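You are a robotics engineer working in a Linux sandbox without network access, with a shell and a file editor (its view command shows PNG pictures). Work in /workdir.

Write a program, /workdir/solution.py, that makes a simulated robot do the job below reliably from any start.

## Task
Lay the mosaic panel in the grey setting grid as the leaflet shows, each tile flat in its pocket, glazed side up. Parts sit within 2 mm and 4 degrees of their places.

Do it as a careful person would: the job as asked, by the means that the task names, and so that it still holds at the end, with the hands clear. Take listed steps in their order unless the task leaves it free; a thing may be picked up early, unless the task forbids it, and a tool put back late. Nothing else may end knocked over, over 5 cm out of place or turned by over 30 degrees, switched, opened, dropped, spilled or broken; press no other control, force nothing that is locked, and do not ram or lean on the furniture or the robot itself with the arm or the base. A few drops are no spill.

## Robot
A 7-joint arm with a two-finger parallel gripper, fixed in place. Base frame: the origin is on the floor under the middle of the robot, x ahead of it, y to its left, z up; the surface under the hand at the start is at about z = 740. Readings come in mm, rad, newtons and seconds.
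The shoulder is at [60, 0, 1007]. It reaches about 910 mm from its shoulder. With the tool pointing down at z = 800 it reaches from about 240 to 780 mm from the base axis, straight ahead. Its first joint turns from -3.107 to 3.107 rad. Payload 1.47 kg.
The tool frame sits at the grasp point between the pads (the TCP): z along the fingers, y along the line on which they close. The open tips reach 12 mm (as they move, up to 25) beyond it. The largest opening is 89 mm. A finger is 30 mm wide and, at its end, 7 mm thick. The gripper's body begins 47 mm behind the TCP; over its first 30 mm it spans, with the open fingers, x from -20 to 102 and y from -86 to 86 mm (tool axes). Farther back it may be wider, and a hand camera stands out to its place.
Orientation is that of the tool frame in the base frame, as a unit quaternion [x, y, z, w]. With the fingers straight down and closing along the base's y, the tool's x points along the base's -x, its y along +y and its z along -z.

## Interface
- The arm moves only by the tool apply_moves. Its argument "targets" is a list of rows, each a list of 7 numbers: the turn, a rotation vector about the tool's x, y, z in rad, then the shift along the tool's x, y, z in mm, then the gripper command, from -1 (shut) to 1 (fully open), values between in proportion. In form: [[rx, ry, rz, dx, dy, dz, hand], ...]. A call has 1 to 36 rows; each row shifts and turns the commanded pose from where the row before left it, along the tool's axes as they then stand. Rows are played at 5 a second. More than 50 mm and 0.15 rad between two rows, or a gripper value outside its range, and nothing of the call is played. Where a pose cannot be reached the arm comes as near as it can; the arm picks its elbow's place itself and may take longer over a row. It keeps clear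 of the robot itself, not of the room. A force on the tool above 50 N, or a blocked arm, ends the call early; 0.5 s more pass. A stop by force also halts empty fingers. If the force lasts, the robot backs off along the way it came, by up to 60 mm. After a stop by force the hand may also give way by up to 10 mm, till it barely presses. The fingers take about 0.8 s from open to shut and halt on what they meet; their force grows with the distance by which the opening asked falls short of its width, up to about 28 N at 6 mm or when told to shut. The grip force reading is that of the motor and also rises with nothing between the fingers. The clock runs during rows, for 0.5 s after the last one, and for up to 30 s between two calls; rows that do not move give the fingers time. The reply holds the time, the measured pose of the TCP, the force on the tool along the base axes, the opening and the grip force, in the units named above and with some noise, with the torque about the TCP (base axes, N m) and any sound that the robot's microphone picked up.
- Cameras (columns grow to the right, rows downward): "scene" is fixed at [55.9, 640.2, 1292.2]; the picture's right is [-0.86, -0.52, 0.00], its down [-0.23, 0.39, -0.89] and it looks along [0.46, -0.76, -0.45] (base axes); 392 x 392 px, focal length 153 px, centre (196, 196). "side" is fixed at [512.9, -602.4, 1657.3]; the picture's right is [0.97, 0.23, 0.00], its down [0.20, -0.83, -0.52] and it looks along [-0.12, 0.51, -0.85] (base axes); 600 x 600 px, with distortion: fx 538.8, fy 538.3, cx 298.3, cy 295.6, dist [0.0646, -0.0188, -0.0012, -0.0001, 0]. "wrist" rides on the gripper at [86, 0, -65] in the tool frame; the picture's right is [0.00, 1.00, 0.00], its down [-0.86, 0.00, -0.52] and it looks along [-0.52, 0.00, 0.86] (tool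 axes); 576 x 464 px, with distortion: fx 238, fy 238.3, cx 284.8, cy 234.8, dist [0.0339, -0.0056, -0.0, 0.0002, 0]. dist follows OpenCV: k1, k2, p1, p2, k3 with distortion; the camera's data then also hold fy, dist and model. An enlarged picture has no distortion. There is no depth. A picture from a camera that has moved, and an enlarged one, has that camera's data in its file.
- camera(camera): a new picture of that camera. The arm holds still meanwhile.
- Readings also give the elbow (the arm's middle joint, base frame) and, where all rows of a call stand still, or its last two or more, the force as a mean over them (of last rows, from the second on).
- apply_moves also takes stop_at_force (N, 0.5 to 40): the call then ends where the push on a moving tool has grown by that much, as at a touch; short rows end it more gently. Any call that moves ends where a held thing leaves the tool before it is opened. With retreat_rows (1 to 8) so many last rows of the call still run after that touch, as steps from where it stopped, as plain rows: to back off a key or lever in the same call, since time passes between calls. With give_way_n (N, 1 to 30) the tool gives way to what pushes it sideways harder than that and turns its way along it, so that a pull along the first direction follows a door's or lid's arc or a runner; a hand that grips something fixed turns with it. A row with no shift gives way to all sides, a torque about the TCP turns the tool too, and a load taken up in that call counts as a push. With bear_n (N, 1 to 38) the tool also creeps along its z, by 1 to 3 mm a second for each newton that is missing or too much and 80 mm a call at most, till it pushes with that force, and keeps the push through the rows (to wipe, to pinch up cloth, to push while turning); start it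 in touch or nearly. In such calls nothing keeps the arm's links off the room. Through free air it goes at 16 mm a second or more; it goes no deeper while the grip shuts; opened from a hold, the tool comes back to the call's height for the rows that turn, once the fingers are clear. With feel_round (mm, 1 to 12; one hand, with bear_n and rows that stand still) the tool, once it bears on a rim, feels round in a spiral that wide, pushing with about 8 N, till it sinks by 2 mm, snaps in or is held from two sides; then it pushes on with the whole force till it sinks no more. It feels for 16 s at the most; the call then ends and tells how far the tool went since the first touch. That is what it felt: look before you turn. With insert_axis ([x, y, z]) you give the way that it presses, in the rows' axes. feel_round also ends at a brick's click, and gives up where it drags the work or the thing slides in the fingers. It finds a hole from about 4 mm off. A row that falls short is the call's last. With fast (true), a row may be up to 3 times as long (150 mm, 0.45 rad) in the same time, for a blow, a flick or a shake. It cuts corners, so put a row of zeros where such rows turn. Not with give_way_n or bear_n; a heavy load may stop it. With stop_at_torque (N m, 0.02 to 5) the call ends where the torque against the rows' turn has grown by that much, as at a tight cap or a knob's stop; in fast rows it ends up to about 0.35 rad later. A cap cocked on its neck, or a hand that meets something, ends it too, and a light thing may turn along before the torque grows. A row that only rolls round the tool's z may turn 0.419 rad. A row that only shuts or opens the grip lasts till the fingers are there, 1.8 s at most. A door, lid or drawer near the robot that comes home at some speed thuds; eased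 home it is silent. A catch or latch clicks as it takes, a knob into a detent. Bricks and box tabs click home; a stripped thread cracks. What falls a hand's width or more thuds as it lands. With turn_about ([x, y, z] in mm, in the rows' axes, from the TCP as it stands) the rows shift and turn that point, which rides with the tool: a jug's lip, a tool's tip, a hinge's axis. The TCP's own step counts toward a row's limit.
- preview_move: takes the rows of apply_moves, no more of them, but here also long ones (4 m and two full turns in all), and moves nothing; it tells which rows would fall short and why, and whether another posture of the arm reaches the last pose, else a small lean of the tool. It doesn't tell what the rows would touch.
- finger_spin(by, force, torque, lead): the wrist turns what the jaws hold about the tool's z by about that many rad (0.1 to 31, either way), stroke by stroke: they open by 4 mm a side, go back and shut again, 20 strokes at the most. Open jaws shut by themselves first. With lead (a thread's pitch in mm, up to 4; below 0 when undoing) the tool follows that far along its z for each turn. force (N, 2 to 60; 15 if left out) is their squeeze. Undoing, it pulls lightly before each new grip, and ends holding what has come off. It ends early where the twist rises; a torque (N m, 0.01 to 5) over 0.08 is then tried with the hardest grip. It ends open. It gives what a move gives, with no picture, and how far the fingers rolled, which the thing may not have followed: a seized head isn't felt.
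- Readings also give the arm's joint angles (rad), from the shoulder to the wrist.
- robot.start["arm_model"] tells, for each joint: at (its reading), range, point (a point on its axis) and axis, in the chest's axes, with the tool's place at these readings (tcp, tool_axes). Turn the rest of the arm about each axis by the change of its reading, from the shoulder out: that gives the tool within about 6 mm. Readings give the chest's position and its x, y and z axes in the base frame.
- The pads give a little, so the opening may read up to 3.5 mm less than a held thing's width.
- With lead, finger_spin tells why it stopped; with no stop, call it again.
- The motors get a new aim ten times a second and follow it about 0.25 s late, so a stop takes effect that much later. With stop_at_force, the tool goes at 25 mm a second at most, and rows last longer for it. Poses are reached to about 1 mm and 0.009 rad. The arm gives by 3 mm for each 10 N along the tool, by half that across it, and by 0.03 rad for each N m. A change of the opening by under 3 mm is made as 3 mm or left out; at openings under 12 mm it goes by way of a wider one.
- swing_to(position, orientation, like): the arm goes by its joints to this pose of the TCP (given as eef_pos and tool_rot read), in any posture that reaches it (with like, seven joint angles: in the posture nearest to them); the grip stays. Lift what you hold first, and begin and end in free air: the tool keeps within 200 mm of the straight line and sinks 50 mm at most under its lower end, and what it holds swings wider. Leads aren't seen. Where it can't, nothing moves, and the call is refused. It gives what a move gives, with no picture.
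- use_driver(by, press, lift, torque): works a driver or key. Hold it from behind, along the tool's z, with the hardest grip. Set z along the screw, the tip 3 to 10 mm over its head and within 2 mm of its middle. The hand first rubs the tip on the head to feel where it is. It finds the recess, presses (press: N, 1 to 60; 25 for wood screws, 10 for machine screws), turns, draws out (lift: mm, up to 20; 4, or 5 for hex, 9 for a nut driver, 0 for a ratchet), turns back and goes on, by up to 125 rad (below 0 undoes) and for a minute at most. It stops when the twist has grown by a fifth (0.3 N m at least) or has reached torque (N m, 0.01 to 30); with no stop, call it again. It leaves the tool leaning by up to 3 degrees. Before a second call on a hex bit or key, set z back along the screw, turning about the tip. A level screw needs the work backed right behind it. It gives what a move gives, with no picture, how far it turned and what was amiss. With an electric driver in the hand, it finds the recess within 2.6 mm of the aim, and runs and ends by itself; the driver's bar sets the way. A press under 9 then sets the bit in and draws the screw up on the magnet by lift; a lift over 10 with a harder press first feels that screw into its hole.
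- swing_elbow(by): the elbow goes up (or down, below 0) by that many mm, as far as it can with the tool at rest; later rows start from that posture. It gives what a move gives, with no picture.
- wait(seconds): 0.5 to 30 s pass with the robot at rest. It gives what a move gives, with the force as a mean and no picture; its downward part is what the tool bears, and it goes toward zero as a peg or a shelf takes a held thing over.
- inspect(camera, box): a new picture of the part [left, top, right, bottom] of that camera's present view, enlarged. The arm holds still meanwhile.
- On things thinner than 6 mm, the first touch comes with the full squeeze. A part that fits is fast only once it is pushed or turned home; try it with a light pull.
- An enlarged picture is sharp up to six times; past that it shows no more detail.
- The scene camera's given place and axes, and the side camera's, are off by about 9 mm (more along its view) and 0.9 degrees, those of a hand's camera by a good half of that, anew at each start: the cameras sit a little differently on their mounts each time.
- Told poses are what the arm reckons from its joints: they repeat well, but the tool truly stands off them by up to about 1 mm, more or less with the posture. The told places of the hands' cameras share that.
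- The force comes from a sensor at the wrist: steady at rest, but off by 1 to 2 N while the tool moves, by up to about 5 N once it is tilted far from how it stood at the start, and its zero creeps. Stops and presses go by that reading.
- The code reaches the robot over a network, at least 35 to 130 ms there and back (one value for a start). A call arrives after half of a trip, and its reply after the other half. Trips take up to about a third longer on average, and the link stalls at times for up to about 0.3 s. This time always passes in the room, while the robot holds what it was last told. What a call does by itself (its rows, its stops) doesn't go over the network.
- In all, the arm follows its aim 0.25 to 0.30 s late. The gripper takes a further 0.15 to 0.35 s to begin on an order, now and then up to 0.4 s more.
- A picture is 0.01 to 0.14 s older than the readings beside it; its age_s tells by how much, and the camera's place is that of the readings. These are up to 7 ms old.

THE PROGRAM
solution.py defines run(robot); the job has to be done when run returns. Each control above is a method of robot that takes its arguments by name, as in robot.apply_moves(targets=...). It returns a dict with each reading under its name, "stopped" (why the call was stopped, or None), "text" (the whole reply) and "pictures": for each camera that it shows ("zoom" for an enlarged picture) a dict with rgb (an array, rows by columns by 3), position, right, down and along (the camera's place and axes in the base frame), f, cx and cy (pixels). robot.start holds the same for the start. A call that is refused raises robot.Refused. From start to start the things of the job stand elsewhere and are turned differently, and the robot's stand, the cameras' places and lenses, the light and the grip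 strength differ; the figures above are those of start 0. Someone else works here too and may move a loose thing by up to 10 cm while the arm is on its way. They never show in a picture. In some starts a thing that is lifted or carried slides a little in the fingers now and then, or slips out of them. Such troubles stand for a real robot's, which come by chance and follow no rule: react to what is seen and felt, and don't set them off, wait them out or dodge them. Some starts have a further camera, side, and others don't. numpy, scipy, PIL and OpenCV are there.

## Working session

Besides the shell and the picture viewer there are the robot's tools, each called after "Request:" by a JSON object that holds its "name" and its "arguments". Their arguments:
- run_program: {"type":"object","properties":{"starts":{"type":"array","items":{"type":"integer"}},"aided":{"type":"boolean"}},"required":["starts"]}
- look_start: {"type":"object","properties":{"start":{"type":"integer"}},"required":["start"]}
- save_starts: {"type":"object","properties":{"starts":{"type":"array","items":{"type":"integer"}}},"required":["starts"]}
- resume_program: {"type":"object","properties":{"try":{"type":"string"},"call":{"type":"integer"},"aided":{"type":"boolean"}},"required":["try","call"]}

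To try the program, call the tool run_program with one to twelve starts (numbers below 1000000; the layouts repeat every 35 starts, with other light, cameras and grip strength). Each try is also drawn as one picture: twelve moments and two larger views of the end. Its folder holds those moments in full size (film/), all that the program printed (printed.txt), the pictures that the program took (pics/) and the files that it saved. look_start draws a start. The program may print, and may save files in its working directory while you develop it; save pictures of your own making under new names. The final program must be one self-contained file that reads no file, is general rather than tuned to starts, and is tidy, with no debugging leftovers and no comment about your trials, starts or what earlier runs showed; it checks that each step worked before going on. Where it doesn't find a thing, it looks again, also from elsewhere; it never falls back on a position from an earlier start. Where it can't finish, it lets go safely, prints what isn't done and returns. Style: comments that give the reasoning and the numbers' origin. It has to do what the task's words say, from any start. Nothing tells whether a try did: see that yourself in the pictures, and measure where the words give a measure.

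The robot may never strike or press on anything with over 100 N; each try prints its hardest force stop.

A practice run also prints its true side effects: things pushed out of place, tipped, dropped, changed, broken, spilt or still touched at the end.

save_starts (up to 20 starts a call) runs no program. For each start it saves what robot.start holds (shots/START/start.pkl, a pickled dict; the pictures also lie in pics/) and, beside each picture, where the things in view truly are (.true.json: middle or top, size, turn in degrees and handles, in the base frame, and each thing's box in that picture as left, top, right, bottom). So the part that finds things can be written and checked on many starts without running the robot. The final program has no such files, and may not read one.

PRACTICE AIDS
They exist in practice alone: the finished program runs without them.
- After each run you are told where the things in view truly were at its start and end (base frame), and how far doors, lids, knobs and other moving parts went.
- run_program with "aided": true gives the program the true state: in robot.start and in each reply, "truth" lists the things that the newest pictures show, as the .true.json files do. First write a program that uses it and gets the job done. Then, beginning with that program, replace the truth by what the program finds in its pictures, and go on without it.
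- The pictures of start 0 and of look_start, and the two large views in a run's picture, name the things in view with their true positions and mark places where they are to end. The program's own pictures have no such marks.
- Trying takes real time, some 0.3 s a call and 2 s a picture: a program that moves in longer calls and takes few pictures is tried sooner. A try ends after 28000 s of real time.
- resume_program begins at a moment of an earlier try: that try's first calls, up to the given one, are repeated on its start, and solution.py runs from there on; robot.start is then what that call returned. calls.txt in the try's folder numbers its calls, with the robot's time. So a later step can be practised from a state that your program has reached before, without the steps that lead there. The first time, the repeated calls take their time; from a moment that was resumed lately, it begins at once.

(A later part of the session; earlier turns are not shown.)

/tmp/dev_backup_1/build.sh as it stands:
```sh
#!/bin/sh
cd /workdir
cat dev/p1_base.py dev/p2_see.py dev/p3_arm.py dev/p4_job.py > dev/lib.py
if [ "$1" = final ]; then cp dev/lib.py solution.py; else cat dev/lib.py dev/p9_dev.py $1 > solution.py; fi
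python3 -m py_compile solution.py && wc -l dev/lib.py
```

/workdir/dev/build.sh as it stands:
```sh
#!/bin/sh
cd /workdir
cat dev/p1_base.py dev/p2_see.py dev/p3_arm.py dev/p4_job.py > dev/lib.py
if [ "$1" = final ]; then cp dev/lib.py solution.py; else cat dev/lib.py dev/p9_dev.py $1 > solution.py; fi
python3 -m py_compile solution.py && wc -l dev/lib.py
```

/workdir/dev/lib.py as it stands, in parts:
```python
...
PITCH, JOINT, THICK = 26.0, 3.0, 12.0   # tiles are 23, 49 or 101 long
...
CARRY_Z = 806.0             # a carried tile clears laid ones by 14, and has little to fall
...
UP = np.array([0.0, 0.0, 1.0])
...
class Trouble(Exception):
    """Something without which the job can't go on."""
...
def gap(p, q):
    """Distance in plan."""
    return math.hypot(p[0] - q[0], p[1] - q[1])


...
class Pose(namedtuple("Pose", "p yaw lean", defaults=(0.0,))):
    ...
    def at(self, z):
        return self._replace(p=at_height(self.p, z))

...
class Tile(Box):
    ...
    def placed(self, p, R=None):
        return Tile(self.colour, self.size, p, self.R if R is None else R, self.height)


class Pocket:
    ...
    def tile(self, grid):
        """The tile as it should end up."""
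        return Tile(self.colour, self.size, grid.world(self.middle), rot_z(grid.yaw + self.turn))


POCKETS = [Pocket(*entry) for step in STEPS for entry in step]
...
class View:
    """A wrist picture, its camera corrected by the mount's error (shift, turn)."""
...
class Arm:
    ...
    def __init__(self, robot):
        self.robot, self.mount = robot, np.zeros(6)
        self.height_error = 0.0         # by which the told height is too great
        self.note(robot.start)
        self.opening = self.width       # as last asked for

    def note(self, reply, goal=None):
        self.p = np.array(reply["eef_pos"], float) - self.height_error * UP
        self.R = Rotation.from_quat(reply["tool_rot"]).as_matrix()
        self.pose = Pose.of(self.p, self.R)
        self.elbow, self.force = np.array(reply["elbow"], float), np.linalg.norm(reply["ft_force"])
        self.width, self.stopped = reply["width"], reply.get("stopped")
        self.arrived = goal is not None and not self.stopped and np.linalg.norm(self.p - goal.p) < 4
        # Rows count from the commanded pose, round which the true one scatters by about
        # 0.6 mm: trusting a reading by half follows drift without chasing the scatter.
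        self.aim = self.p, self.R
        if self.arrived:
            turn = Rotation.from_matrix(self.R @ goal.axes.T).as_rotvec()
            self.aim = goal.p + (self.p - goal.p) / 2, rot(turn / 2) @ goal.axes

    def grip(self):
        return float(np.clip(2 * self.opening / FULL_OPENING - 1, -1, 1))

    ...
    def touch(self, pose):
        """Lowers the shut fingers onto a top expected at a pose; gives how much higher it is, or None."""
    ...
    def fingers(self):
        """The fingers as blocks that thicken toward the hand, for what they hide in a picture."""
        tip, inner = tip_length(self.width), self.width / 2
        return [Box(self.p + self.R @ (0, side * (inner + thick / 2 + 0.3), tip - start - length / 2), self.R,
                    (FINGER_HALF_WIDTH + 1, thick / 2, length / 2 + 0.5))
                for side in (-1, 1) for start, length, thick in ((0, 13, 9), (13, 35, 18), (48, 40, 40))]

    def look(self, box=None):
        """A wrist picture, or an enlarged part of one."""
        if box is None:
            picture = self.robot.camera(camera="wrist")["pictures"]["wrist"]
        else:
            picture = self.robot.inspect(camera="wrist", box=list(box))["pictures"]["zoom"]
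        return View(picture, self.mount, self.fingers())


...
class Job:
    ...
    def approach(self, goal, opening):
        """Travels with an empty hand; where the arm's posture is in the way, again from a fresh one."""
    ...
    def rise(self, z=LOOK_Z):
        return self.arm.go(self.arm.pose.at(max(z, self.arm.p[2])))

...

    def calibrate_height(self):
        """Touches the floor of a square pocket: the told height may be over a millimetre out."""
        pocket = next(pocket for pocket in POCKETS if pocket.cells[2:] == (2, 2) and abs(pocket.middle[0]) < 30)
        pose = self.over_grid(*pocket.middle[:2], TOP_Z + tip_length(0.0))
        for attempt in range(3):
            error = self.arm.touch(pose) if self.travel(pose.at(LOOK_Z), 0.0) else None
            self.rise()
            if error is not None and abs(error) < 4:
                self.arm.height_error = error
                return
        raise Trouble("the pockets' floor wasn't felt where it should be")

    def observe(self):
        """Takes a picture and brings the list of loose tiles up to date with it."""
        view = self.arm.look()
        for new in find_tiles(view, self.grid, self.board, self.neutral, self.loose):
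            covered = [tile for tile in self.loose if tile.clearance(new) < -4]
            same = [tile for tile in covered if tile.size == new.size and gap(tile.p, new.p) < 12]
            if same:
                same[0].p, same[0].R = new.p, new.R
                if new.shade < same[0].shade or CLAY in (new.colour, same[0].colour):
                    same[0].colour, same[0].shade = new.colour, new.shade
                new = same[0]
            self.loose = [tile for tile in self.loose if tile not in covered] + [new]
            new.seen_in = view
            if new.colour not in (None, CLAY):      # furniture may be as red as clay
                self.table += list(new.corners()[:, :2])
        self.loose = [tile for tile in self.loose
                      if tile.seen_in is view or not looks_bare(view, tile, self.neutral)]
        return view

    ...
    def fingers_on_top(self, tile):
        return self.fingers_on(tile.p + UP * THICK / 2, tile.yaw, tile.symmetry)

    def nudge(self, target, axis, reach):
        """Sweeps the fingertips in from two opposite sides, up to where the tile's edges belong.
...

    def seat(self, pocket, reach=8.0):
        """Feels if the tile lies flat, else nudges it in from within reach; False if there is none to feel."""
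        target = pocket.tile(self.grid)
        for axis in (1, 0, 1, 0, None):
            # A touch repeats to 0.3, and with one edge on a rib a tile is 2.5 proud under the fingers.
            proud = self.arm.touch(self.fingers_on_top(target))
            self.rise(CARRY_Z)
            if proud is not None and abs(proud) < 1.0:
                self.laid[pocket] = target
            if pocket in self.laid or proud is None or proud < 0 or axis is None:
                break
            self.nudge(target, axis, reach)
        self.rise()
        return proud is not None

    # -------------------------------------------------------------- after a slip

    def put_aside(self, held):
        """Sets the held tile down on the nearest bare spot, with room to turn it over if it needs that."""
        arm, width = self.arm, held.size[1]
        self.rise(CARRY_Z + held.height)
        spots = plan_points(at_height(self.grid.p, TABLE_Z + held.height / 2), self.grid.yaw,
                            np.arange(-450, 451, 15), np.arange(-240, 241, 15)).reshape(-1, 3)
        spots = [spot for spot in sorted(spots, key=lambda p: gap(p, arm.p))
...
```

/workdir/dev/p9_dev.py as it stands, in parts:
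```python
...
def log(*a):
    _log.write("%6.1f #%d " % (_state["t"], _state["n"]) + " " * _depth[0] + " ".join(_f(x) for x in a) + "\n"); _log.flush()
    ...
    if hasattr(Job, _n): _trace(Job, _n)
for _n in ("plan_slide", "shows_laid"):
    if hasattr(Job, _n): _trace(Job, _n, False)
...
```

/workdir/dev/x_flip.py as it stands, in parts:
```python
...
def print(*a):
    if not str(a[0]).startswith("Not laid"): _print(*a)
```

```bash
cd /workdir; python3 - <<'EOF'
p='dev/p4_job.py'; s=open(p).read()
old=s[s.index("    def calibrate_height(self):"):s.index("    def observe(self):")]
new='''    def feel_height_error(self):
        """By how much the told height is too great just now, felt on a top whose height is known.

        That is the nearest laid tile, or before there is one the floor of a middle pocket.
        """
        middle = min(POCKETS, key=lambda pocket: np.linalg.norm(pocket.middle)).tile(self.grid)
        known = min(self.laid.values(), key=lambda tile: gap(tile.p, self.arm.p),
                    default=middle.placed(middle.p - UP * THICK))
        pose = self.fingers_on_top(known)
        for attempt in range(3):
            error = self.arm.touch(pose) if self.approach(pose.at(CARRY_Z), 0.0) else None
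            self.rise(CARRY_Z)
            if error is not None and abs(error) < 4:
                return error
        return None

    def calibrate_height(self):
        error = self.feel_height_error()
        if error is None:
            raise Trouble("the pockets' floor wasn't felt where it should be")
        self.arm.correct_height(error, camera_too=False)    # the mount's calibration has that in it

'''
s=s.replace(old,new)
old=s[s.index("    def seat(self, pocket, reach=8.0):"):s.index("    # -------------------------------------------------------------- after a slip")]
new='''    def feel_tile(self, target):
        """How far a tile stands proud of its place, or None if there is none to feel."""
        proud = self.arm.touch(self.fingers_on_top(target))
        self.rise(CARRY_Z)
        # A touch repeats to 0.3, and with an edge on a rib a tile is over 2 proud under the
        # fingers.  A reading that fits neither may be the arm's error, which isn't constant.
        error = self.feel_height_error() if proud is not None and abs(proud) > 0.6 and proud < 2.0 else None
        if error is None:
            return proud
        self.arm.correct_height(error)
        return proud - error

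    def seat(self, pocket, reach=8.0):
        """Feels if the tile lies flat, else nudges it in from within reach; False if there is none to feel."""
        target = pocket.tile(self.grid)
        for axis in (1, 0, 1, 0, None):
            proud = self.feel_tile(target)
            if proud is None or proud < 1.0 or axis is None:
                break
            self.nudge(target, axis, reach)
        if proud is not None and -4.0 < proud < 1.0:      # a bare rib would be 7.5 lower
            self.laid[pocket] = target
        self.rise()
        return proud is not None

'''
s=s.replace(old,new)
open(p,'w').write(s)

p='dev/p3_arm.py'; s=open(p).read()
s=s.replace('''        self.height_error = 0.0         # by which the told height is too great
''','''        self.height_error = self.camera_error = 0.0     # by which the told heights are too great
''')
s=s.replace('''    def note(self, reply, goal=None):
        self.p =''','''    def note(self, reply, goal=None):
        self.reply = reply
        self.p =''')
s=s.replace('''    def grip(self):
''','''    def correct_height(self, error, camera_too=True):
        self.height_error += error
        self.camera_error += error * camera_too
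        self.note(self.reply)

    def grip(self):
''')
s=s.replace('''        return View(picture, self.mount, self.fingers())''','''        position = np.array(picture["position"]) - self.camera_error * UP
        return View({**picture, "position": position}, self.mount, self.fingers())''')
open(p,'w').write(s)
p='dev/p9_dev.py'; s=open(p).read()
s=s.replace('("plan_slide", "shows_laid")','("plan_slide", "shows_laid", "feel_height_error")')
open(p,'w').write(s)
EOF
dev/build.sh; python3 - <<'EOF'
import sys; sys.path.insert(0,'/workdir/dev')
import lib, numpy as np
print(min(lib.POCKETS, key=lambda p: np.linalg.norm(p.middle)))
EOF
for s in 103 104 90 84 92 97 80 81 73 77 101; do echo "== $s: $(grep -c '> recover' runs/020_start$s/log.txt) recover, $(grep -c '> nudge' runs/020_start$s/log.txt) nudge, $(grep -c 'left the tool' runs/020_start$s/log.txt) slips, $(grep -c '< pick = None' runs/020_start$s/log.txt) failed picks, $(grep -c 'TRAVEL-FAILED' runs/020_start$s/log.txt) travel-failed, $(grep -c '> slide' runs/020_start$s/log.txt) slides, $(grep -c '> survey' runs/020_start$s/log.txt) surveys"; done
```

```text
1622 dev/lib.py
the yellow 49 x 49 tile at column 4, row 3
== 103: 0 recover, 0 nudge, 0 slips, 0 failed picks, 0 travel-failed, 3 slides, 1 surveys
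== 104: 2 recover, 0 nudge, 1 slips, 2 failed picks, 1 travel-failed, 2 slides, 1 surveys
== 90: 0 recover, 0 nudge, 0 slips, 0 failed picks, 0 travel-failed, 1 slides, 2 surveys
== 84: 0 recover, 2 nudge, 1 slips, 1 failed picks, 0 travel-failed, 4 slides, 2 surveys
== 92: 2 recover, 2 nudge, 3 slips, 2 failed picks, 2 travel-failed, 3 slides, 2 surveys
== 97: 0 recover, 2 nudge, 0 slips, 1 failed picks, 1 travel-failed, 3 slides, 2 surveys
== 80: 0 recover, 0 nudge, 0 slips, 0 failed picks, 0 travel-failed, 5 slides, 4 surveys
== 81: 0 recover, 0 nudge, 0 slips, 0 failed picks, 0 travel-failed, 2 slides, 1 surveys
== 73: 0 recover, 0 nudge, 0 slips, 1 failed picks, 0 travel-failed, 0 slides, 1 surveys
== 77: 0 recover, 0 nudge, 1 slips, 1 failed picks, 0 travel-failed, 0 slides, 1 surveys
== 101: 0 recover, 0 nudge, 0 slips, 0 failed picks, 0 travel-failed, 2 slides, 1 surveys
```

```bash
cd /workdir; for s in 104 84 92 97 73 77; do echo "== $s"; grep -v "\. at .*[0-9]  $\|picture\|fit \|refit\|CANNOT" runs/020_start$s/log.txt | grep -v "changed by as much" | sed 's/  */ /g' | cut -c1-190 | grep -B4 -A4 "< pick = None" | head -40; done
```

```text
== 104
 317.4 #235 < lay = None
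 317.4 #235 > lay the yellow 49 x 49 tile at column 6, row 3
 317.4 #235 > pick T(yellow 49x49 415.1 235.5 746.0 y2.466 t0.000) G(P(415.1 235.5 766.1 y7.178 l0.000) 49/49 open 61)
 319.6 #238 tiles V31 2 (T(yellow 49x49 415.0 235.7 746.1 y2.466 t0.000), T(grey 49x23 516.0 251.9 746.1 y2.523 t0.000))
 323.6 #241 < pick = None
 323.6 #241 > pick T(yellow 49x49 415.0 235.7 746.1 y2.466 t0.000) G(P(415.0 235.7 766.2 y7.178 l0.000) 49/49 open 61)
 324.5 #244 tiles V32 1 (T(grey 49x23 515.5 251.8 746.1 y2.524 t0.000))
 324.5 #244 < pick = None
 324.5 #244 > recover the yellow 49 x 49 tile at column 6, row 3 [414.98 235.67 746.11]
 328.3 #248 tiles V33 2 (T(yellow 49x49 372.5 274.0 746.0 y2.450 t0.000), T(grey 49x23 515.6 251.0 746.0 y2.523 t0.000))
 330.0 #251 tiles V34 2 (T(yellow 49x49 372.4 274.1 745.9 y0.881 t0.000))
 330.0 #251 < recover = True
== 84
 359.2 #259 > lay the blue 49 x 49 tile at column 1, row 4
 359.2 #259 > pick T(blue 49x49 609.1 114.7 746.0 y0.608 t0.000) G(P(609.1 114.7 766.1 y0.608 l0.000) 49/49 open 61)
 361.6 #262 tiles V34 1 (T(blue 49x49 611.8 113.8 746.0 y0.606 t0.000))
 368.0 #266 . at P(612.4 114.3 806.2 y0.607 l0.004) err [0.60 0.50 0.20] w 25.60 F [0.10 -0.20 -0.40] elb 1232 q7 -0.24 NOT-ARRIVED STOP stopped in row 3: the held thing left the tool; the c
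 370.6 #268 < pick = None
 370.6 #268 > pick T(blue 49x49 611.8 113.8 746.0 y0.606 t0.000) G(P(611.8 113.8 766.1 y0.606 l0.000) 49/49 open 61)
 371.6 #271 tiles V35 1 (T(blue 49x49 614.2 111.1 746.0 y0.666 t0.000))
 378.1 #275 < pick = T(blue 49x49 0.0 -0.0 20.5 y0.000 t0.000)
 378.1 #275 > place the blue 49 x 49 tile at column 1, row 4 T(blue 49x49 0.0 -0.0 20.5 y0.000 t0.000)
== 92
 75.1 #56 < lay = None
 75.1 #56 > lay the white 49 x 23 tile at column 5, row 1
 75.1 #56 > pick T(white 49x23 297.7 588.6 746.0 y2.687 t0.000) G(P(297.7 588.6 768.4 y2.687 l0.000) 49/23 open 35)
 76.8 #59 tiles V13 2 (T(white 49x23 298.7 588.1 746.2 y2.682 t0.000), T(grey 49x23 242.9 713.1 745.9 y0.122 t0.000))
 84.2 #64 < pick = None
 84.2 #64 > pick T(white 49x23 639.8 123.8 746.0 y0.060 t0.000) G(P(639.8 123.8 768.4 y0.060 l0.000) 49/23 open 35)
 89.2 #67 tiles V14 2 (T(white 49x23 638.7 124.1 746.1 y0.061 t0.000))
 94.9 #71 < pick = T(white 49x23 0.6 0.0 22.7 y0.000 t0.000)
 94.9 #71 > place the white 49 x 23 tile at column 5, row 1 T(white 49x23 0.6 0.0 22.7 y0.000 t0.000)
--
 111.8 #83 > lay the green 101 x 23 tile at column 7, row 1
 111.8 #83 > pick T(green 101x23 561.3 350.4 746.0 y1.890 t0.000) G(P(561.3 350.4 768.3 y1.890 l0.000) 101/23 open 35)
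 116.7 #86 tiles V16 1 (T(green 101x23 561.4 352.5 746.1 y1.885 t0.000))
 122.2 #90 . at P(561.4 352.2 806.1 y1.887 l-0.002) err [0.40 -0.10 0.10] w 0.00 F [-0.40 -0.40 0.40] elb 1205 q7 -1.18 NOT-ARRIVED STOP stopped in row 3: the held thing left the tool; the c
 125.5 #92 < pick = None
 125.5 #92 > pick T(green 101x23 405.2 537.6 746.0 y2.053 t0.000) G(P(405.2 537.6 768.3 y2.053 l0.000) 101/23 open 35)
 127.6 #95 tiles V17 1 (T(green 101x23 404.4 541.3 746.1 y2.048 t0.000))
 134.0 #99 < pick = T(green 101x23 0.3 -0.0 22.5 y0.000 t0.000)
 134.0 #99 > place the green 101 x 23 tile at column 7, row 1 T(green 101x23 0.3 -0.0 22.5 y0.000 t0.000)
== 97
 158.5 #118 < lay = None
 158.5 #118 > lay the white 49 x 49 tile at column 2, row 2
 158.5 #118 > pick T(white 49x49 194.8 615.4 746.0 y0.790 t0.000) G(P(194.8 615.4 766.1 y0.790 l0.000) 49/49 open 61)
 161.0 #121 tiles V19 2 (T(white 49x49 195.7 615.2 746.2 y0.790 t0.000), T(grey 49x23 134.3 657.4 746.0 y2.592 t0.000))
 168.3 #126 < pick = None
 168.3 #126 > pick T(white 49x49 584.4 -65.8 746.1 y3.060 t0.000) G(P(584.4 -65.8 766.2 y6.201 l0.000) 49/49 open 61)
 173.0 #129 tiles V20 1 (T(white 49x49 584.4 -66.3 746.2 y3.056 t0.000))
 179.1 #133 < pick = T(white 49x49 0.3 -0.0 20.6 y0.000 t0.000)
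 179.1 #133 > place the white 49 x 49 tile at column 2, row 2 T(white 49x49 0.3 -0.0 20.6 y0.000 t0.000)
== 73
 153.6 #119 < lay = None
 153.6 #119 > lay the white 49 x 49 tile at column 2, row 2
 153.6 #119 > pick T(white 49x49 319.9 264.8 746.0 y1.490 t0.000) G(P(319.9 264.8 766.1 y1.490 l0.000) 49/49 open 61)
 156.7 #122 tiles V20 2 (T(white 49x49 319.3 261.2 746.2 y1.481 t0.000))
 163.8 #127 < pick = None
 163.8 #127 > pick T(white 49x49 551.5 -179.4 746.0 y0.126 t0.000) G(P(551.5 -179.4 766.1 y0.126 l0.000) 49/49 open 61)
 167.9 #130 tiles V21 2 (T(green 101x23 655.2 -242.5 745.9 y1.213 t0.000), T(white 49x49 550.3 -182.6 746.1 y0.118 t0.000))
 174.7 #134 < pick = T(white 49x49 -1.1 -0.0 21.1 y0.000 t0.000)
 174.7 #134 > place the white 49 x 49 tile at column 2, row 2 T(white 49x49 -1.1 -0.0 21.1 y0.000 t0.000)
== 77
 302.0 #221 > lay the yellow 49 x 49 tile at column 4, row 3
 302.0 #221 > pick T(yellow 49x49 551.7 -15.4 746.0 y2.863 t0.000) G(P(551.7 -15.4 766.1 y6.005 l0.000) 49/49 open 61)
 303.7 #224 tiles V32 1 (T(yellow 49x49 551.5 -16.3 746.1 y2.864 t0.000))
 310.2 #228 . at P(551.2 -15.6 806.1 y-0.277 l0.006) err [-0.20 0.20 0.10] w 38.20 F [0.00 -0.10 0.00] elb 1270 q7 0.17 NOT-ARRIVED STOP stopped in row 3: the held thing left the tool; the c
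 312.8 #230 < pick = None
 312.8 #230 > pick T(yellow 49x49 619.5 -332.3 746.0 y2.067 t0.000) G(P(619.5 -332.3 766.1 y5.209 l0.000) 49/49 open 61)
 316.0 #233 tiles V33 2 (T(yellow 49x49 618.2 -332.5 746.0 y2.065 t0.000), T(white 49x23 541.8 -368.4 746.1 y2.171 t0.000))
 322.6 #237 < pick = T(yellow 49x49 0.3 -0.0 20.2 y0.000 t0.000)
 322.6 #237 > place the yellow 49 x 49 tile at column 4, row 3 T(yellow 49x49 0.3 -0.0 20.2 y0.000 t0.000)
```

```bash
cd /workdir; for x in "92 76 85" "97 160 169" "73 156 164" "104 319 324"; do set -- $x; echo "== $1"; awk -v a=$2 -v b=$3 '$1>=a && $1<=b' runs/020_start$1/log.txt | sed 's/  */ /g' | cut -c1-220 | grep "\. at"; done;  echo; for s in 90 80; do grep "SURVEYED\|> survey" runs/020_start$s/log.txt | cut -c1-110; done
```

```text
== 92
 76.8 #58 . at P(297.1 588.6 830.7 y2.690 l0.002) err [-0.59 -0.00 0.70] w 34.90 F [-0.30 0.00 0.40] elb 1197 q7 -1.51 
 78.5 #60 . at P(298.8 587.7 787.5 y2.679 l0.003) err [0.07 -0.38 -0.02] w 34.90 F [-0.20 -0.50 0.30] elb 1182 q7 -1.50 
 80.0 #61 . at P(298.8 588.1 768.6 y2.679 l0.003) err [0.07 0.02 0.08] w 34.90 F [-0.60 -0.40 0.10] elb 1175 q7 -1.50 
 81.4 #62 . at P(298.8 588.0 768.5 y2.688 l0.003) err [0.04 -0.09 -0.06] w 0.00 F [-0.70 -0.50 -0.10] elb 1175 q7 -1.51 
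 83.1 #63 . at P(298.8 588.0 768.5 y2.688 l0.003) err [0.02 -0.04 -0.03] w 34.90 F [-0.80 -0.50 -0.10] elb 1175 q7 -1.51 
 84.2 #64 . at P(298.2 587.3 829.8 y2.688 l0.001) err [-0.60 -0.70 -0.20] w 34.90 F [-0.40 -0.50 0.40] elb 1199 q7 -1.50 
== 97
 161.0 #120 . at P(194.1 615.6 828.7 y0.792 l-0.003) err [-0.70 0.17 -1.30] w 61.60 F [-0.40 -0.40 -0.10] elb 1198 q7 0.66 
 162.4 #122 . at P(195.3 615.0 785.4 y0.792 l-0.002) err [-0.37 -0.22 0.11] w 61.60 F [-0.10 -0.60 0.40] elb 1183 q7 0.67 
 163.8 #123 . at P(195.5 615.0 766.1 y0.792 l-0.003) err [-0.17 -0.22 -0.19] w 61.60 F [-0.20 -0.50 0.00] elb 1175 q7 0.67 
 165.7 #124 . at P(195.9 614.9 766.3 y0.792 l-0.002) err [0.32 -0.21 0.10] w 0.00 F [-0.20 -0.60 0.20] elb 1175 q7 0.67 
 167.3 #125 . at P(195.8 614.9 766.3 y0.792 l-0.002) err [0.06 -0.11 0.05] w 61.20 F [-0.20 -0.50 0.20] elb 1175 q7 0.67 
 168.3 #126 . at P(195.8 614.5 828.7 y0.790 l-0.003) err [0.00 -0.40 -1.30] w 61.20 F [-0.10 -0.50 -0.40] elb 1199 q7 0.66 
== 73
 156.7 #121 . at P(320.3 264.3 830.8 y1.487 l0.004) err [0.41 -0.52 0.80] w 61.10 F [-0.30 -0.40 0.00] elb 1303 q7 -0.77 
 158.3 #123 . at P(319.2 260.6 784.6 y1.479 l0.001) err [-0.07 -0.63 -0.65] w 61.10 F [-0.30 -0.30 -0.10] elb 1298 q7 -0.66 
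 159.7 #124 . at P(319.6 261.5 766.7 y1.479 l0.004) err [0.33 0.27 0.45] w 61.10 F [-0.30 -0.40 0.10] elb 1293 q7 -0.59 
 161.2 #125 . at P(319.5 261.5 766.6 y1.479 l0.004) err [0.07 0.13 0.12] w 0.00 F [-0.20 -0.30 0.20] elb 1293 q7 -0.59 
 162.9 #126 . at P(319.5 261.5 766.6 y1.480 l0.004) err [0.03 0.07 0.06] w 60.80 F [-0.30 -0.40 0.20] elb 1293 q7 -0.59 
 163.8 #127 . at P(319.3 261.4 829.6 y1.480 l0.003) err [-0.20 -0.10 -0.40] w 60.80 F [-0.20 -0.30 -0.40] elb 1303 q7 -0.78 
== 104
 319.6 #237 . at P(415.1 235.3 830.2 y0.889 l-0.003) err [-0.04 -0.16 0.20] w 60.80 F [-0.20 0.30 -0.10] elb 1295 q7 -0.27 
 321.0 #239 . at P(415.0 236.2 785.3 y0.896 l0.004) err [0.02 0.53 0.09] w 60.80 F [-0.20 0.10 0.10] elb 1284 q7 -0.20 
 322.6 #240 . at P(415.6 235.2 772.8 y0.896 l0.004) err [0.62 -0.47 6.59] w 60.80 F [-0.30 -0.40 1.20] elb 1280 q7 -0.19 NOT-ARRIVED STOP stopped in row 4: the force on the tool changed by as much as was asked; the comma
 323.6 #241 . at P(414.7 235.8 829.4 y0.896 l0.004) err [-0.90 0.60 -0.60] w 60.80 F [-0.10 0.00 -0.20] elb 1295 q7 -0.27 

  38.7 #26 > survey
  51.1 #37 SURVEYED 20 lacking {} (T(blue 49x23 348.1 186.9 746.0 y2.469 t0.000), T(blue 49x23 449.2 409.2 746
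 300.5 #229  > survey
 303.9 #232  SURVEYED 10 lacking {} (T(blue 49x49 454.4 -357.2 746.0 y1.332 t0.000), T(grey 49x23 621.7 -429.3
  37.6 #26 > survey
  70.1 #54 SURVEYED 20 lacking {} (T(green 101x23 603.4 -331.5 746.0 y1.320 t0.000), T(green 101x23 709.3 -493
 146.7 #115  > survey
 150.1 #118  SURVEYED 17 lacking {} (T(green 101x23 709.3 -493.5 746.0 y1.695 t0.000), T(white 49x49 392.1 -50
 272.8 #215  > survey
 275.6 #218  SURVEYED 12 lacking {} (T(green 101x23 709.3 -493.5 746.0 y1.695 t0.000), T(grey 49x23 736.4 -371
 306.8 #241  > survey
 309.8 #244  SURVEYED 11 lacking {} (T(green 101x23 709.3 -493.5 746.0 y1.695 t0.000), T(grey 49x23 736.4 -371
```

```bash
cd /workdir; cat dev/x_both.py; cat > dev/x_drift.py <<'EOF'

# ---- dev: the told height jumps about
class _Drifting:
    def __init__(self, robot): self._r = robot
    def __getattr__(self, name):
        f = getattr(self._r, name)
        if name in ("start", "Refused"): return f
        def g(**k):
            r = f(**k)
            off = _drift[0]
            r = dict(r)
            if "eef_pos" in r: r["eef_pos"] = [r["eef_pos"][0], r["eef_pos"][1], r["eef_pos"][2] + off]
            if r.get("pictures"):
                r["pictures"] = {n: {**p, "position": np.array(p["position"]) + (0, 0, off)} for n, p in r["pictures"].items()}
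            return r
        return g
_drift = [0.0]
_lay_d = Job.lay
def _lay_drift(self, pocket):
    new = {0: 1.4, 2: 0.0, 5: -1.4, 8: 0.0, 11: 1.4, 14: 0.0, 17: -1.4}.get(len(self.laid), _drift[0])
    if new != _drift[0]: log("DRIFT", new)
    _drift[0] = new
    return _lay_d(self, pocket)
Job.lay = _lay_drift
_run_d = run
def run(robot): _run_d(_Drifting(robot))
EOF
cat dev/x_both.py dev/x_drift.py > dev/x_all.py; dev/build.sh dev/x_all.py
```

```text
import random
_veer = {}
_rp = Job.release_pose
def _rp2(self, held, target):
    pose = _rp(self, held, target)
    d = _veer.get("d")
    if d is None: return pose
    return Pose(pose.p + self.grid.R @ (d[0], d[1], 0), pose.yaw + d[2])
Job.release_pose = _rp2
_pl = Job.place
def _pl2(self, pocket, held):
    _veer["d"] = None
    if random.random() < 0.4:
        a = random.uniform(-2.0, 0.5); r = random.uniform(1.8, 4.0)
        _veer["d"] = (r * math.cos(a), r * math.sin(a), random.uniform(-1, 1) * 1.5 / (pocket.size[0] / 2))
        log("VEER", np.array(_veer["d"]))
    return _pl(self, pocket, held)
Job.place = _pl2

_pl3 = Job.place
def _pl4(self, pocket, held):
    if random.random() < DROP:
        arm = self.arm
        pose = self.release_pose(held, pocket.tile(self.grid)).at(CARRY_Z)
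        poses = Pose.of(*arm.aim).through([pose], 30.0)
        if len(poses) < 36 and self.room(poses, 60) > 10 and arm.can_go(pose):
            k = max(0, len(poses) - 1 - int(abs(random.gauss(0, 5))))
            rows = arm.rows(poses[:k + 3])
            for r in rows[k:]: r[6] = 2 * (held.size[1] + 6) / FULL_OPENING - 1
            log("DROP", k, len(poses))
            arm.note(arm.robot.apply_moves(targets=rows))
            arm.go(arm.pose.at(CARRY_Z + 15)); arm.open_to(0.0)
            return False
    return _pl3(self, pocket, held)
Job.place = _pl4
DROP = 0.15
1622 dev/lib.py
```

Request:
{"name": "run_program", "arguments": {"starts": [102,106,109,113,118,122,128,131]}}

```text
start 102: the program ran to its end; ended at 1235 s after 921 calls; force stops 0; side effects: none; picture: runs/021_start102/film.png
truly, at the start (base frame, mm): green border strip middle [722.0, -341.0, 746.0], turned 134.0 degrees; white half tile middle [369.0, -502.0, 746.0], turned -90.0 degrees; green border strip middle [511.0, 175.0, 746.0], turned -18.0 degrees; yellow half tile middle [370.0, -434.0, 746.0], turned 132.0 degrees; white square tile middle [444.0, 96.0, 746.0], turned 82.0 degrees; grey half tile middle [424.0, -602.0, 746.0], turned 161.0 degrees; blue half tile middle [359.0, 176.0, 746.0], turned -116.0 degrees; grey half tile middle [590.0, -194.0, 746.0], turned -167.0 degrees; blue square tile middle [543.0, -500.0, 746.0], turned 57.0 degrees; yellow square tile middle [348.0, -326.0, 746.0], turned 143.0 degrees; yellow square tile middle [326.0, -127.0, 746.0], turned 65.0 degrees; blue square tile middle [417.0, 295.0, 746.0], turned -1.0 degrees; grey half tile middle [656.0, 259.0, 746.0], turned -62.0 degrees; blue half tile middle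 [572.0, 45.0, 746.0], turned -85.0 degrees; grey half tile middle [343.0, 82.0, 746.0], turned -151.0 degrees; white square tile middle [566.0, -303.0, 746.0], turned -53.0 degrees
truly, at the end (base frame, mm): green border strip middle [530.0, -178.0, 758.0], turned 90.0 degrees; white half tile middle [400.0, -100.0, 758.0], turned -90.0 degrees; green border strip middle [530.0, -22.0, 758.0], turned -90.0 degrees; yellow half tile middle [439.0, -217.0, 758.0], turned 180.0 degrees; white square tile middle [439.0, -178.0, 758.0], turned 0.0 degrees; grey half tile middle [426.0, -126.0, 758.0], turned -91.0 degrees; blue half tile middle [504.0, -126.0, 758.0], turned -90.0 degrees; grey half tile middle [491.0, -165.0, 758.0], turned 0.0 degrees; blue square tile middle [491.0, -204.0, 758.0], turned 90.0 degrees; yellow square tile middle [465.0, -126.0, 758.0], turned 180.0 degrees; yellow square tile middle [465.0, -74.0, 758.0], turned 90.0 degrees; blue square tile middle [439.0, 4.0, 758.0], turned 0.0 degrees; grey half tile middle [439.0, -36.0, 758.0], turned 180.0 degrees; blue half tile middle [426.0, -74.0, 758.0], turned -90.0 degrees; grey half tile middle [504.0, -74.0, 758.0], turned -90.0 degrees; white square tile middle [491.0, -22.0, 758.0], turned -90.0 degrees
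All 20 tiles lie flat in their pockets.

start 106: the program ran to its end; ended at 1291 s after 873 calls; force stops 0; side effects: none; picture: runs/021_start106/film.png
truly, at the start (base frame, mm): green border strip middle [854.0, 153.0, 746.0], turned -17.0 degrees; white half tile middle [383.0, 180.0, 746.0], turned -44.0 degrees; green border strip middle [377.0, 523.0, 746.0], turned 157.0 degrees; yellow half tile middle [638.0, 13.0, 746.0], turned -30.0 degrees; white square tile middle [216.0, 446.0, 746.0], turned -116.0 degrees; grey half tile middle [745.0, -97.0, 746.0], turned 63.0 degrees; blue half tile middle [291.0, 360.0, 746.0], turned 79.0 degrees; grey half tile middle [764.0, 76.0, 746.0], turned -123.0 degrees; blue square tile middle [853.0, 20.0, 746.0], turned 136.0 degrees; yellow square tile middle [625.0, -74.0, 746.0], turned -27.0 degrees; yellow square tile middle [511.0, 404.0, 746.0], turned -30.0 degrees; blue square tile middle [423.0, 605.0, 746.0], turned -61.0 degrees; grey half tile middle [196.0, 316.0, 746.0], turned -100.0 degrees; blue half tile middle [291.0, 219.0, 746.0], turned -65.0 degrees; grey half tile middle [276.0, 516.0, 746.0], turned -157.0 degrees; white square tile middle [546.0, -10.0, 746.0], turned -157.0 degrees
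truly, at the end (base frame, mm): green border strip middle [479.0, 157.0, 758.0], turned -44.0 degrees; white half tile middle [516.0, 305.0, 758.0], turned -45.0 degrees; green border strip middle [461.0, 360.0, 758.0], turned 135.0 degrees; yellow half tile middle [405.0, 359.0, 758.0], turned 45.0 degrees; white square tile middle [433.0, 332.0, 758.0], turned -135.0 degrees; grey half tile middle [406.0, 286.0, 758.0], turned 45.0 degrees; blue half tile middle [516.0, 268.0, 758.0], turned 135.0 degrees; grey half tile middle [461.0, 212.0, 758.0], turned -45.0 degrees; blue square tile middle [562.0, 203.0, 758.0], turned 135.0 degrees; yellow square tile middle [488.0, 240.0, 758.0], turned 45.0 degrees; yellow square tile middle [452.0, 276.0, 758.0], turned -45.0 degrees; blue square tile middle [379.0, 313.0, 758.0], turned -45.0 degrees; grey half tile middle [479.0, 305.0, 758.0], turned -45.0 degrees; blue half tile middle [424.0, 249.0, 758.0], turned -45.0 degrees; grey half tile middle [535.0, 231.0, 758.0], turned -135.0 degrees; white square tile middle [507.0, 185.0, 758.0], turned -135.0 degrees
All 20 tiles lie flat in their pockets.

start 109: the program ran to its end; ended at 1094 s after 790 calls; force stops 0; side effects: none; picture: runs/021_start109/film.png
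truly, at the start (base frame, mm): green border strip middle [468.0, 109.0, 746.0], turned 169.0 degrees; white half tile middle [768.0, 298.0, 746.0], turned 93.0 degrees; green border strip middle [451.0, 454.0, 746.0], turned 137.0 degrees; yellow half tile middle [584.0, 158.0, 746.0], turned -107.0 degrees; white square tile middle [274.0, 423.0, 746.0], turned -30.0 degrees; grey half tile middle [781.0, -1.0, 746.0], turned -131.0 degrees; blue half tile middle [101.0, 432.0, 746.0], turned -178.0 degrees; grey half tile middle [573.0, -63.0, 746.0], turned -131.0 degrees; blue square tile middle [591.0, 70.0, 746.0], turned 117.0 degrees; yellow square tile middle [783.0, 143.0, 746.0], turned 64.0 degrees; yellow square tile middle [162.0, 375.0, 746.0], turned -145.0 degrees; blue square tile middle [305.0, 248.0, 746.0], turned 45.0 degrees; grey half tile middle [97.0, 612.0, 746.0], turned 101.0 degrees; blue half tile middle [348.0, 167.0, 746.0], turned -127.0 degrees; grey half tile middle [229.0, 279.0, 746.0], turned 18.0 degrees; white square tile middle [827.0, 354.0, 746.0], turned -177.0 degrees
truly, at the end (base frame, mm): green border strip middle [444.0, 192.0, 758.0], turned 135.0 degrees; white half tile middle [389.0, 248.0, 758.0], turned 135.0 degrees; green border strip middle [536.0, 285.0, 758.0], turned 136.0 degrees; yellow half tile middle [370.0, 395.0, 758.0], turned -135.0 degrees; white square tile middle [398.0, 367.0, 758.0], turned -45.0 degrees; grey half tile middle [426.0, 248.0, 758.0], turned -45.0 degrees; blue half tile middle [389.0, 285.0, 758.0], turned 135.0 degrees; grey half tile middle [499.0, 266.0, 758.0], turned -135.0 degrees; blue square tile middle [343.0, 349.0, 758.0], turned 135.0 degrees; yellow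 square tile middle [453.0, 275.0, 758.0], turned 45.0 degrees; yellow square tile middle [417.0, 312.0, 758.0], turned -135.0 degrees; blue square tile middle [527.0, 238.0, 758.0], turned 45.0 degrees; grey half tile middle [370.0, 321.0, 758.0], turned 45.0 degrees; blue half tile middle [480.0, 303.0, 758.0], turned -45.0 degrees; grey half tile middle [444.0, 340.0, 758.0], turned -45.0 degrees; white square tile middle [472.0, 220.0, 758.0], turned -135.0 degrees
All 20 tiles lie flat in their pockets.

start 113: the program ran to its end; ended at 1065 s after 761 calls; force stops 0; side effects: none; picture: runs/021_start113/film.png
truly, at the start (base frame, mm): green border strip middle [509.0, -584.0, 746.0], turned -27.0 degrees; white half tile middle [606.0, -298.0, 746.0], turned -71.0 degrees; green border strip middle [590.0, 134.0, 746.0], turned -77.0 degrees; yellow half tile middle [545.0, -317.0, 746.0], turned 56.0 degrees; white square tile middle [689.0, 183.0, 746.0], turned -106.0 degrees; grey half tile middle [384.0, -371.0, 746.0], turned -26.0 degrees; blue half tile middle [620.0, -97.0, 746.0], turned -124.0 degrees; grey half tile middle [346.0, -298.0, 746.0], turned 155.0 degrees; blue square tile middle [365.0, -494.0, 746.0], turned -36.0 degrees; yellow square tile middle [608.0, -462.0, 746.0], turned -40.0 degrees; yellow square tile middle [365.0, 112.0, 746.0], turned -125.0 degrees; blue square tile middle [527.0, 324.0, 746.0], turned -57.0 degrees; grey half tile middle [451.0, 142.0, 746.0], turned 106.0 degrees; blue half tile middle [719.0, 272.0, 746.0], turned 17.0 degrees; grey half tile middle [320.0, -63.0, 746.0], turned -15.0 degrees; white square tile middle [511.0, -458.0, 746.0], turned 39.0 degrees
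truly, at the end (base frame, mm): green border strip middle [400.0, -178.0, 758.0], turned -90.0 degrees; white half tile middle [530.0, -100.0, 758.0], turned -90.0 degrees; green border strip middle [400.0, -22.0, 758.0], turned -90.0 degrees; yellow half tile middle [439.0, -217.0, 758.0], turned 0.0 degrees; white square tile middle [491.0, -22.0, 758.0], turned -90.0 degrees; grey half tile middle [426.0, -126.0, 758.0], turned 90.0 degrees; blue half tile middle [504.0, -126.0, 758.0], turned -90.0 degrees; grey half tile middle [439.0, -35.0, 758.0], turned 180.0 degrees; blue square tile middle [491.0, -204.0, 758.0], turned 0.0 degrees; yellow square tile middle [465.0, -126.0, 758.0], turned 0.0 degrees; yellow square tile middle [465.0, -74.0, 758.0], turned -180.0 degrees; blue square tile middle [439.0, 4.0, 758.0], turned -90.0 degrees; grey half tile middle [504.0, -74.0, 758.0], turned 90.0 degrees; blue half tile middle [426.0, -74.0, 758.0], turned -90.0 degrees; grey half tile middle [491.0, -165.0, 758.0], turned 0.0 degrees; white square tile middle [439.0, -178.0, 758.0], turned 90.0 degrees
All 20 tiles lie flat in their pockets.

start 118: the program ran to its end; ended at 1146 s after 774 calls; force stops 0; side effects: none; picture: runs/021_start118/film.png
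truly, at the start (base frame, mm): green border strip middle [724.0, -160.0, 746.0], turned -11.0 degrees; white half tile middle [300.0, 59.0, 746.0], turned -97.0 degrees; green border strip middle [514.0, 438.0, 746.0], turned -152.0 degrees; yellow half tile middle [296.0, -28.0, 746.0], turned -76.0 degrees; white square tile middle [301.0, 369.0, 746.0], turned 122.0 degrees; grey half tile middle [445.0, -215.0, 746.0], turned 132.0 degrees; blue half tile middle [545.0, 256.0, 746.0], turned -34.0 degrees; grey half tile middle [299.0, 178.0, 746.0], turned -89.0 degrees; blue square tile middle [457.0, -63.0, 746.0], turned -21.0 degrees; yellow square tile middle [624.0, -164.0, 746.0], turned 4.0 degrees; yellow square tile middle [459.0, 536.0, 746.0], turned 59.0 degrees; blue square tile middle [598.0, 562.0, 746.0], turned -166.0 degrees; grey half tile middle [422.0, 618.0, 746.0], turned -17.0 degrees; blue half tile middle [623.0, 405.0, 746.0], turned 178.0 degrees; grey half tile middle [307.0, 503.0, 746.0], turned -158.0 degrees; white square tile middle [360.0, -259.0, 746.0], turned 7.0 degrees
truly, at the end (base frame, mm): green border strip middle [480.0, 228.0, 758.0], turned 90.0 degrees; white half tile middle [480.0, 150.0, 758.0], turned -90.0 degrees; green border strip middle [350.0, 228.0, 758.0], turned -90.0 degrees; yellow half tile middle [389.0, 33.0, 758.0], turned 0.0 degrees; white square tile middle [441.0, 228.0, 758.0], turned 90.0 degrees; grey half tile middle [389.0, 215.0, 758.0], turned 180.0 degrees; blue half tile middle [454.0, 124.0, 758.0], turned -90.0 degrees; grey half tile middle [454.0, 175.0, 758.0], turned -90.0 degrees; blue square tile middle [441.0, 46.0, 758.0], turned 0.0 degrees; yellow square tile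 middle [415.0, 176.0, 758.0], turned 90.0 degrees; yellow square tile middle [415.0, 124.0, 758.0], turned 0.0 degrees; blue square tile middle [389.0, 254.0, 758.0], turned 180.0 degrees; grey half tile middle [376.0, 123.0, 758.0], turned -90.0 degrees; blue half tile middle [376.0, 176.0, 758.0], turned 90.0 degrees; grey half tile middle [441.0, 84.0, 758.0], turned -180.0 degrees; white square tile middle [389.0, 72.0, 758.0], turned 90.0 degrees
All 20 tiles lie flat in their pockets.

start 122: the program ran to its end; ended at 880 s after 646 calls; force stops 0; side effects: none; picture: runs/021_start122/film.png
truly, at the start (base frame, mm): green border strip middle [541.0, -84.0, 746.0], turned 97.0 degrees; white half tile middle [540.0, -318.0, 746.0], turned -127.0 degrees; green border strip middle [480.0, 251.0, 746.0], turned -57.0 degrees; yellow half tile middle [702.0, -257.0, 746.0], turned 177.0 degrees; white square tile middle [598.0, 301.0, 746.0], turned 94.0 degrees; grey half tile middle [448.0, -220.0, 746.0], turned 140.0 degrees; blue half tile middle [360.0, 359.0, 746.0], turned -38.0 degrees; grey half tile middle [275.0, 23.0, 746.0], turned 104.0 degrees; blue square tile middle [291.0, -199.0, 746.0], turned 73.0 degrees; yellow square tile middle [374.0, -158.0, 746.0], turned -157.0 degrees; yellow square tile middle [408.0, 432.0, 746.0], turned 94.0 degrees; blue square tile middle [346.0, 272.0, 746.0], turned 3.0 degrees; grey half tile middle [312.0, 478.0, 746.0], turned -143.0 degrees; blue half tile middle [562.0, 83.0, 746.0], turned 174.0 degrees; grey half tile middle [281.0, 283.0, 746.0], turned -79.0 degrees; white square tile middle [420.0, -307.0, 746.0], turned -132.0 degrees
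truly, at the end (base frame, mm): green border strip middle [481.0, 127.0, 758.0], turned 90.0 degrees; white half tile middle [350.0, 50.0, 758.0], turned -90.0 degrees; green border strip middle [480.0, -28.0, 758.0], turned -90.0 degrees; yellow half tile middle [389.0, -67.0, 758.0], turned -180.0 degrees; white square tile middle [441.0, 128.0, 758.0], turned 90.0 degrees; grey half tile middle [441.0, -16.0, 758.0], turned 180.0 degrees; blue half tile middle [376.0, 76.0, 758.0], turned -90.0 degrees; grey half tile middle [454.0, 76.0, 758.0], turned 90.0 degrees; blue square tile middle [441.0, -54.0, 758.0], turned 90.0 degrees; yellow square tile middle [415.0, 76.0, 758.0], turned -90.0 degrees; yellow square tile middle [415.0, 24.0, 758.0], turned 90.0 degrees; blue square tile middle [389.0, 154.0, 758.0], turned 0.0 degrees; grey half tile middle [376.0, 24.0, 758.0], turned 90.0 degrees; blue half tile middle [454.0, 24.0, 758.0], turned 90.0 degrees; grey half tile middle [389.0, 115.0, 758.0], turned -180.0 degrees; white square tile middle [389.0, -28.0, 758.0], turned -90.0 degrees
All 20 tiles lie flat in their pockets.

start 128: the program ran to its end; ended at 1027 s after 707 calls; force stops 0; side effects: none; picture: runs/021_start128/film.png
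truly, at the start (base frame, mm): green border strip middle [448.0, -301.0, 746.0], turned 82.0 degrees; white half tile middle [619.0, -302.0, 746.0], turned -167.0 degrees; green border strip middle [548.0, 95.0, 746.0], turned 165.0 degrees; yellow half tile middle [608.0, -518.0, 746.0], turned -117.0 degrees; white square tile middle [448.0, 266.0, 746.0], turned -82.0 degrees; grey half tile middle [374.0, -415.0, 746.0], turned 161.0 degrees; blue half tile middle [655.0, 147.0, 746.0], turned -85.0 degrees; grey half tile middle [344.0, -5.0, 746.0], turned -12.0 degrees; blue square tile middle [579.0, -428.0, 746.0], turned -175.0 degrees; yellow square tile middle [622.0, -208.0, 746.0], turned -65.0 degrees; yellow square tile middle [449.0, 422.0, 746.0], turned -151.0 degrees; blue square tile middle [427.0, 186.0, 746.0], turned 25.0 degrees; grey half tile middle [365.0, 226.0, 746.0], turned -86.0 degrees; blue half tile middle [823.0, 121.0, 746.0], turned 30.0 degrees; grey half tile middle [516.0, 318.0, 746.0], turned 113.0 degrees; white square tile middle [361.0, -550.0, 746.0], turned -3.0 degrees
truly, at the end (base frame, mm): green border strip middle [530.0, -22.0, 758.0], turned 90.0 degrees; white half tile middle [400.0, -100.0, 758.0], turned -90.0 degrees; green border strip middle [400.0, -22.0, 758.0], turned 90.0 degrees; yellow half tile middle [439.0, -217.0, 758.0], turned 0.0 degrees; white square tile middle [491.0, -22.0, 758.0], turned -90.0 degrees; grey half tile middle [491.0, -165.0, 758.0], turned -180.0 degrees; blue half tile middle [504.0, -126.0, 758.0], turned 90.0 degrees; grey half tile middle [504.0, -74.0, 758.0], turned -90.0 degrees; blue square tile middle [491.0, -204.0, 758.0], turned 180.0 degrees; yellow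 square tile middle [465.0, -74.0, 758.0], turned 0.0 degrees; yellow square tile middle [465.0, -126.0, 758.0], turned -179.0 degrees; blue square tile middle [439.0, 4.0, 758.0], turned 0.0 degrees; grey half tile middle [439.0, -35.0, 758.0], turned 179.0 degrees; blue half tile middle [426.0, -74.0, 758.0], turned 89.0 degrees; grey half tile middle [426.0, -126.0, 758.0], turned 90.0 degrees; white square tile middle [439.0, -178.0, 758.0], turned 0.0 degrees
All 20 tiles lie flat in their pockets.

start 131: the program ran to its end; ended at 1175 s after 839 calls; force stops 0; side effects: none; picture: runs/021_start131/film.png
truly, at the start (base frame, mm): green border strip middle [646.0, 290.0, 746.0], turned -127.0 degrees; white half tile middle [622.0, 120.0, 746.0], turned -22.0 degrees; green border strip middle [353.0, 563.0, 746.0], turned 84.0 degrees; yellow half tile middle [460.0, 145.0, 746.0], turned 67.0 degrees; white square tile middle [174.0, 589.0, 746.0], turned 49.0 degrees; grey half tile middle [558.0, 215.0, 746.0], turned -44.0 degrees; blue half tile middle [114.0, 477.0, 746.0], turned 106.0 degrees; grey half tile middle [650.0, 194.0, 746.0], turned 136.0 degrees; blue square tile middle [573.0, 30.0, 746.0], turned 18.0 degrees; yellow square tile middle [839.0, 236.0, 746.0], turned 165.0 degrees; yellow square tile middle [581.0, 400.0, 746.0], turned -99.0 degrees; blue square tile middle [94.0, 674.0, 746.0], turned 68.0 degrees; grey half tile middle [340.0, 256.0, 746.0], turned 121.0 degrees; blue half tile middle [253.0, 333.0, 746.0], turned 95.0 degrees; grey half tile middle [187.0, 394.0, 746.0], turned -14.0 degrees; white square tile middle [413.0, 198.0, 746.0], turned 145.0 degrees
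truly, at the end (base frame, mm): green border strip middle [426.0, 466.0, 758.0], turned -45.0 degrees; white half tile middle [389.0, 319.0, 758.0], turned -45.0 degrees; green border strip middle [536.0, 355.0, 758.0], turned 135.0 degrees; yellow half tile middle [370.0, 465.0, 758.0], turned 45.0 degrees; white square tile middle [398.0, 438.0, 758.0], turned 46.0 degrees; grey half tile middle [499.0, 337.0, 758.0], turned 45.0 degrees; blue half tile middle [389.0, 355.0, 758.0], turned 135.0 degrees; grey half tile middle [426.0, 319.0, 758.0], turned 135.0 degrees; blue square tile middle [527.0, 309.0, 758.0], turned 45.0 degrees; yellow square tile middle [453.0, 346.0, 758.0], turned -135.0 degrees; yellow square tile middle [416.0, 383.0, 758.0], turned -45.0 degrees; blue square tile middle [343.0, 420.0, 758.0], turned 45.0 degrees; grey half tile middle [444.0, 410.0, 758.0], turned 135.0 degrees; blue half tile middle [481.0, 374.0, 758.0], turned 135.0 degrees; grey half tile middle [371.0, 392.0, 758.0], turned 45.0 degrees; white square tile middle [472.0, 291.0, 758.0], turned 135.0 degrees
All 20 tiles lie flat in their pockets.
```

```bash
cd /workdir; for d in runs/021_*; do l=$d/log.txt; echo "$d: drops $(grep -c ' DROP' $l) veers $(grep -c ' VEER' $l) rezero $(grep -c '< feel_height_error' $l) turn $(grep -c '> turn_over' $l) aside $(grep -c '> put_aside' $l) drag $(grep -c '> drag_clear' $l) nudge $(grep -c '> nudge' $l) shows-false $(grep -c 'shows_laid.*False' $l) felt-at-end $(sed -n '/> check_panel/,$p' $l | grep -c '> seat') | $(grep '< feel_height_error' $l | sed 's/.*= //' | tr '\n' ' ')"; done; python3 - <<'EOF'
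import glob,re
for d in sorted(glob.glob('runs/021_*')+glob.glob('runs/020_*')):
    m=0
    for l in open(d+'/log.txt'):
        k=re.search(r' F \[(\S+) (\S+) (\S+)\]',l)
        if k:
            f=sum(float(x)**2 for x in k.groups())**.5
            if f>m: m=f; ll=l
    print(d,'max force %.1f'%m, ll[:20])
EOF
```

```text
runs/021_start102: drops 5 veers 7 rezero 8 turn 0 aside 5 drag 1 nudge 8 shows-false 12 felt-at-end 5 | 0.30 1.20 -1.60 -1.20 1.60 1.30 -1.40 -1.70 
runs/021_start106: drops 6 veers 8 rezero 8 turn 0 aside 4 drag 2 nudge 8 shows-false 6 felt-at-end 2 | 0.10 1.40 -1.50 -1.50 1.40 1.70 -1.60 -1.50 
runs/021_start109: drops 2 veers 10 rezero 8 turn 0 aside 2 drag 0 nudge 12 shows-false 5 felt-at-end 1 | -0.20 1.30 -1.60 -1.30 1.40 1.20 -1.30 -1.40 
runs/021_start113: drops 3 veers 8 rezero 8 turn 0 aside 1 drag 0 nudge 14 shows-false 5 felt-at-end 2 | -0.60 1.90 -1.60 -1.50 1.20 1.60 -1.50 -1.20 
runs/021_start118: drops 3 veers 7 rezero 8 turn 0 aside 2 drag 0 nudge 6 shows-false 15 felt-at-end 7 | -0.20 1.50 -1.20 -1.70 1.70 1.00 -1.20 -1.40 
runs/021_start122: drops 2 veers 6 rezero 8 turn 0 aside 0 drag 0 nudge 5 shows-false 14 felt-at-end 6 | 0.10 1.30 -1.60 -1.30 1.70 1.20 -1.50 -1.60 
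runs/021_start128: drops 5 veers 5 rezero 8 turn 1 aside 3 drag 0 nudge 2 shows-false 1 felt-at-end 0 | 0.40 1.20 -1.50 -1.20 1.30 1.30 -1.10 -1.80 
runs/021_start131: drops 2 veers 14 rezero 8 turn 0 aside 1 drag 0 nudge 11 shows-false 5 felt-at-end 2 | -0.20 1.60 -1.50 -1.50 1.60 1.30 -1.50 -1.30 
runs/020_start101 max force 5.4  481.2 #364   . at P
runs/020_start102 max force 4.9 2352.2 #1719   . at 
runs/020_start103 max force 5.7  423.9 #331   . at P
runs/020_start104 max force 5.5  476.0 #360   . at P
runs/020_start73 max force 2.6  542.9 #415   . at P
runs/020_start77 max force 1.7  322.6 #237   . at P
runs/020_start80 max force 5.7  542.1 #413   . at P
runs/020_start81 max force 5.0  476.2 #336   . at P
runs/020_start84 max force 6.1  644.0 #453   . at P
runs/020_start90 max force 4.5  545.4 #412   . at P
runs/020_start92 max force 6.2  467.3 #347   . at P
runs/020_start97 max force 5.1  671.6 #488   . at P
runs/021_start102 max force 6.3 1148.3 #858   . at P
runs/021_start106 max force 8.5  638.2 #438   . at P
runs/021_start109 max force 5.8  480.3 #369   . at P
runs/021_start113 max force 5.6  746.0 #538   . at P
runs/021_start118 max force 5.3  683.6 #462   . at P
runs/021_start122 max force 4.6  794.9 #582   . at P
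runs/021_start128 max force 6.0  790.0 #556   . at P
runs/021_start131 max force 7.7  566.9 #421   . at P
```

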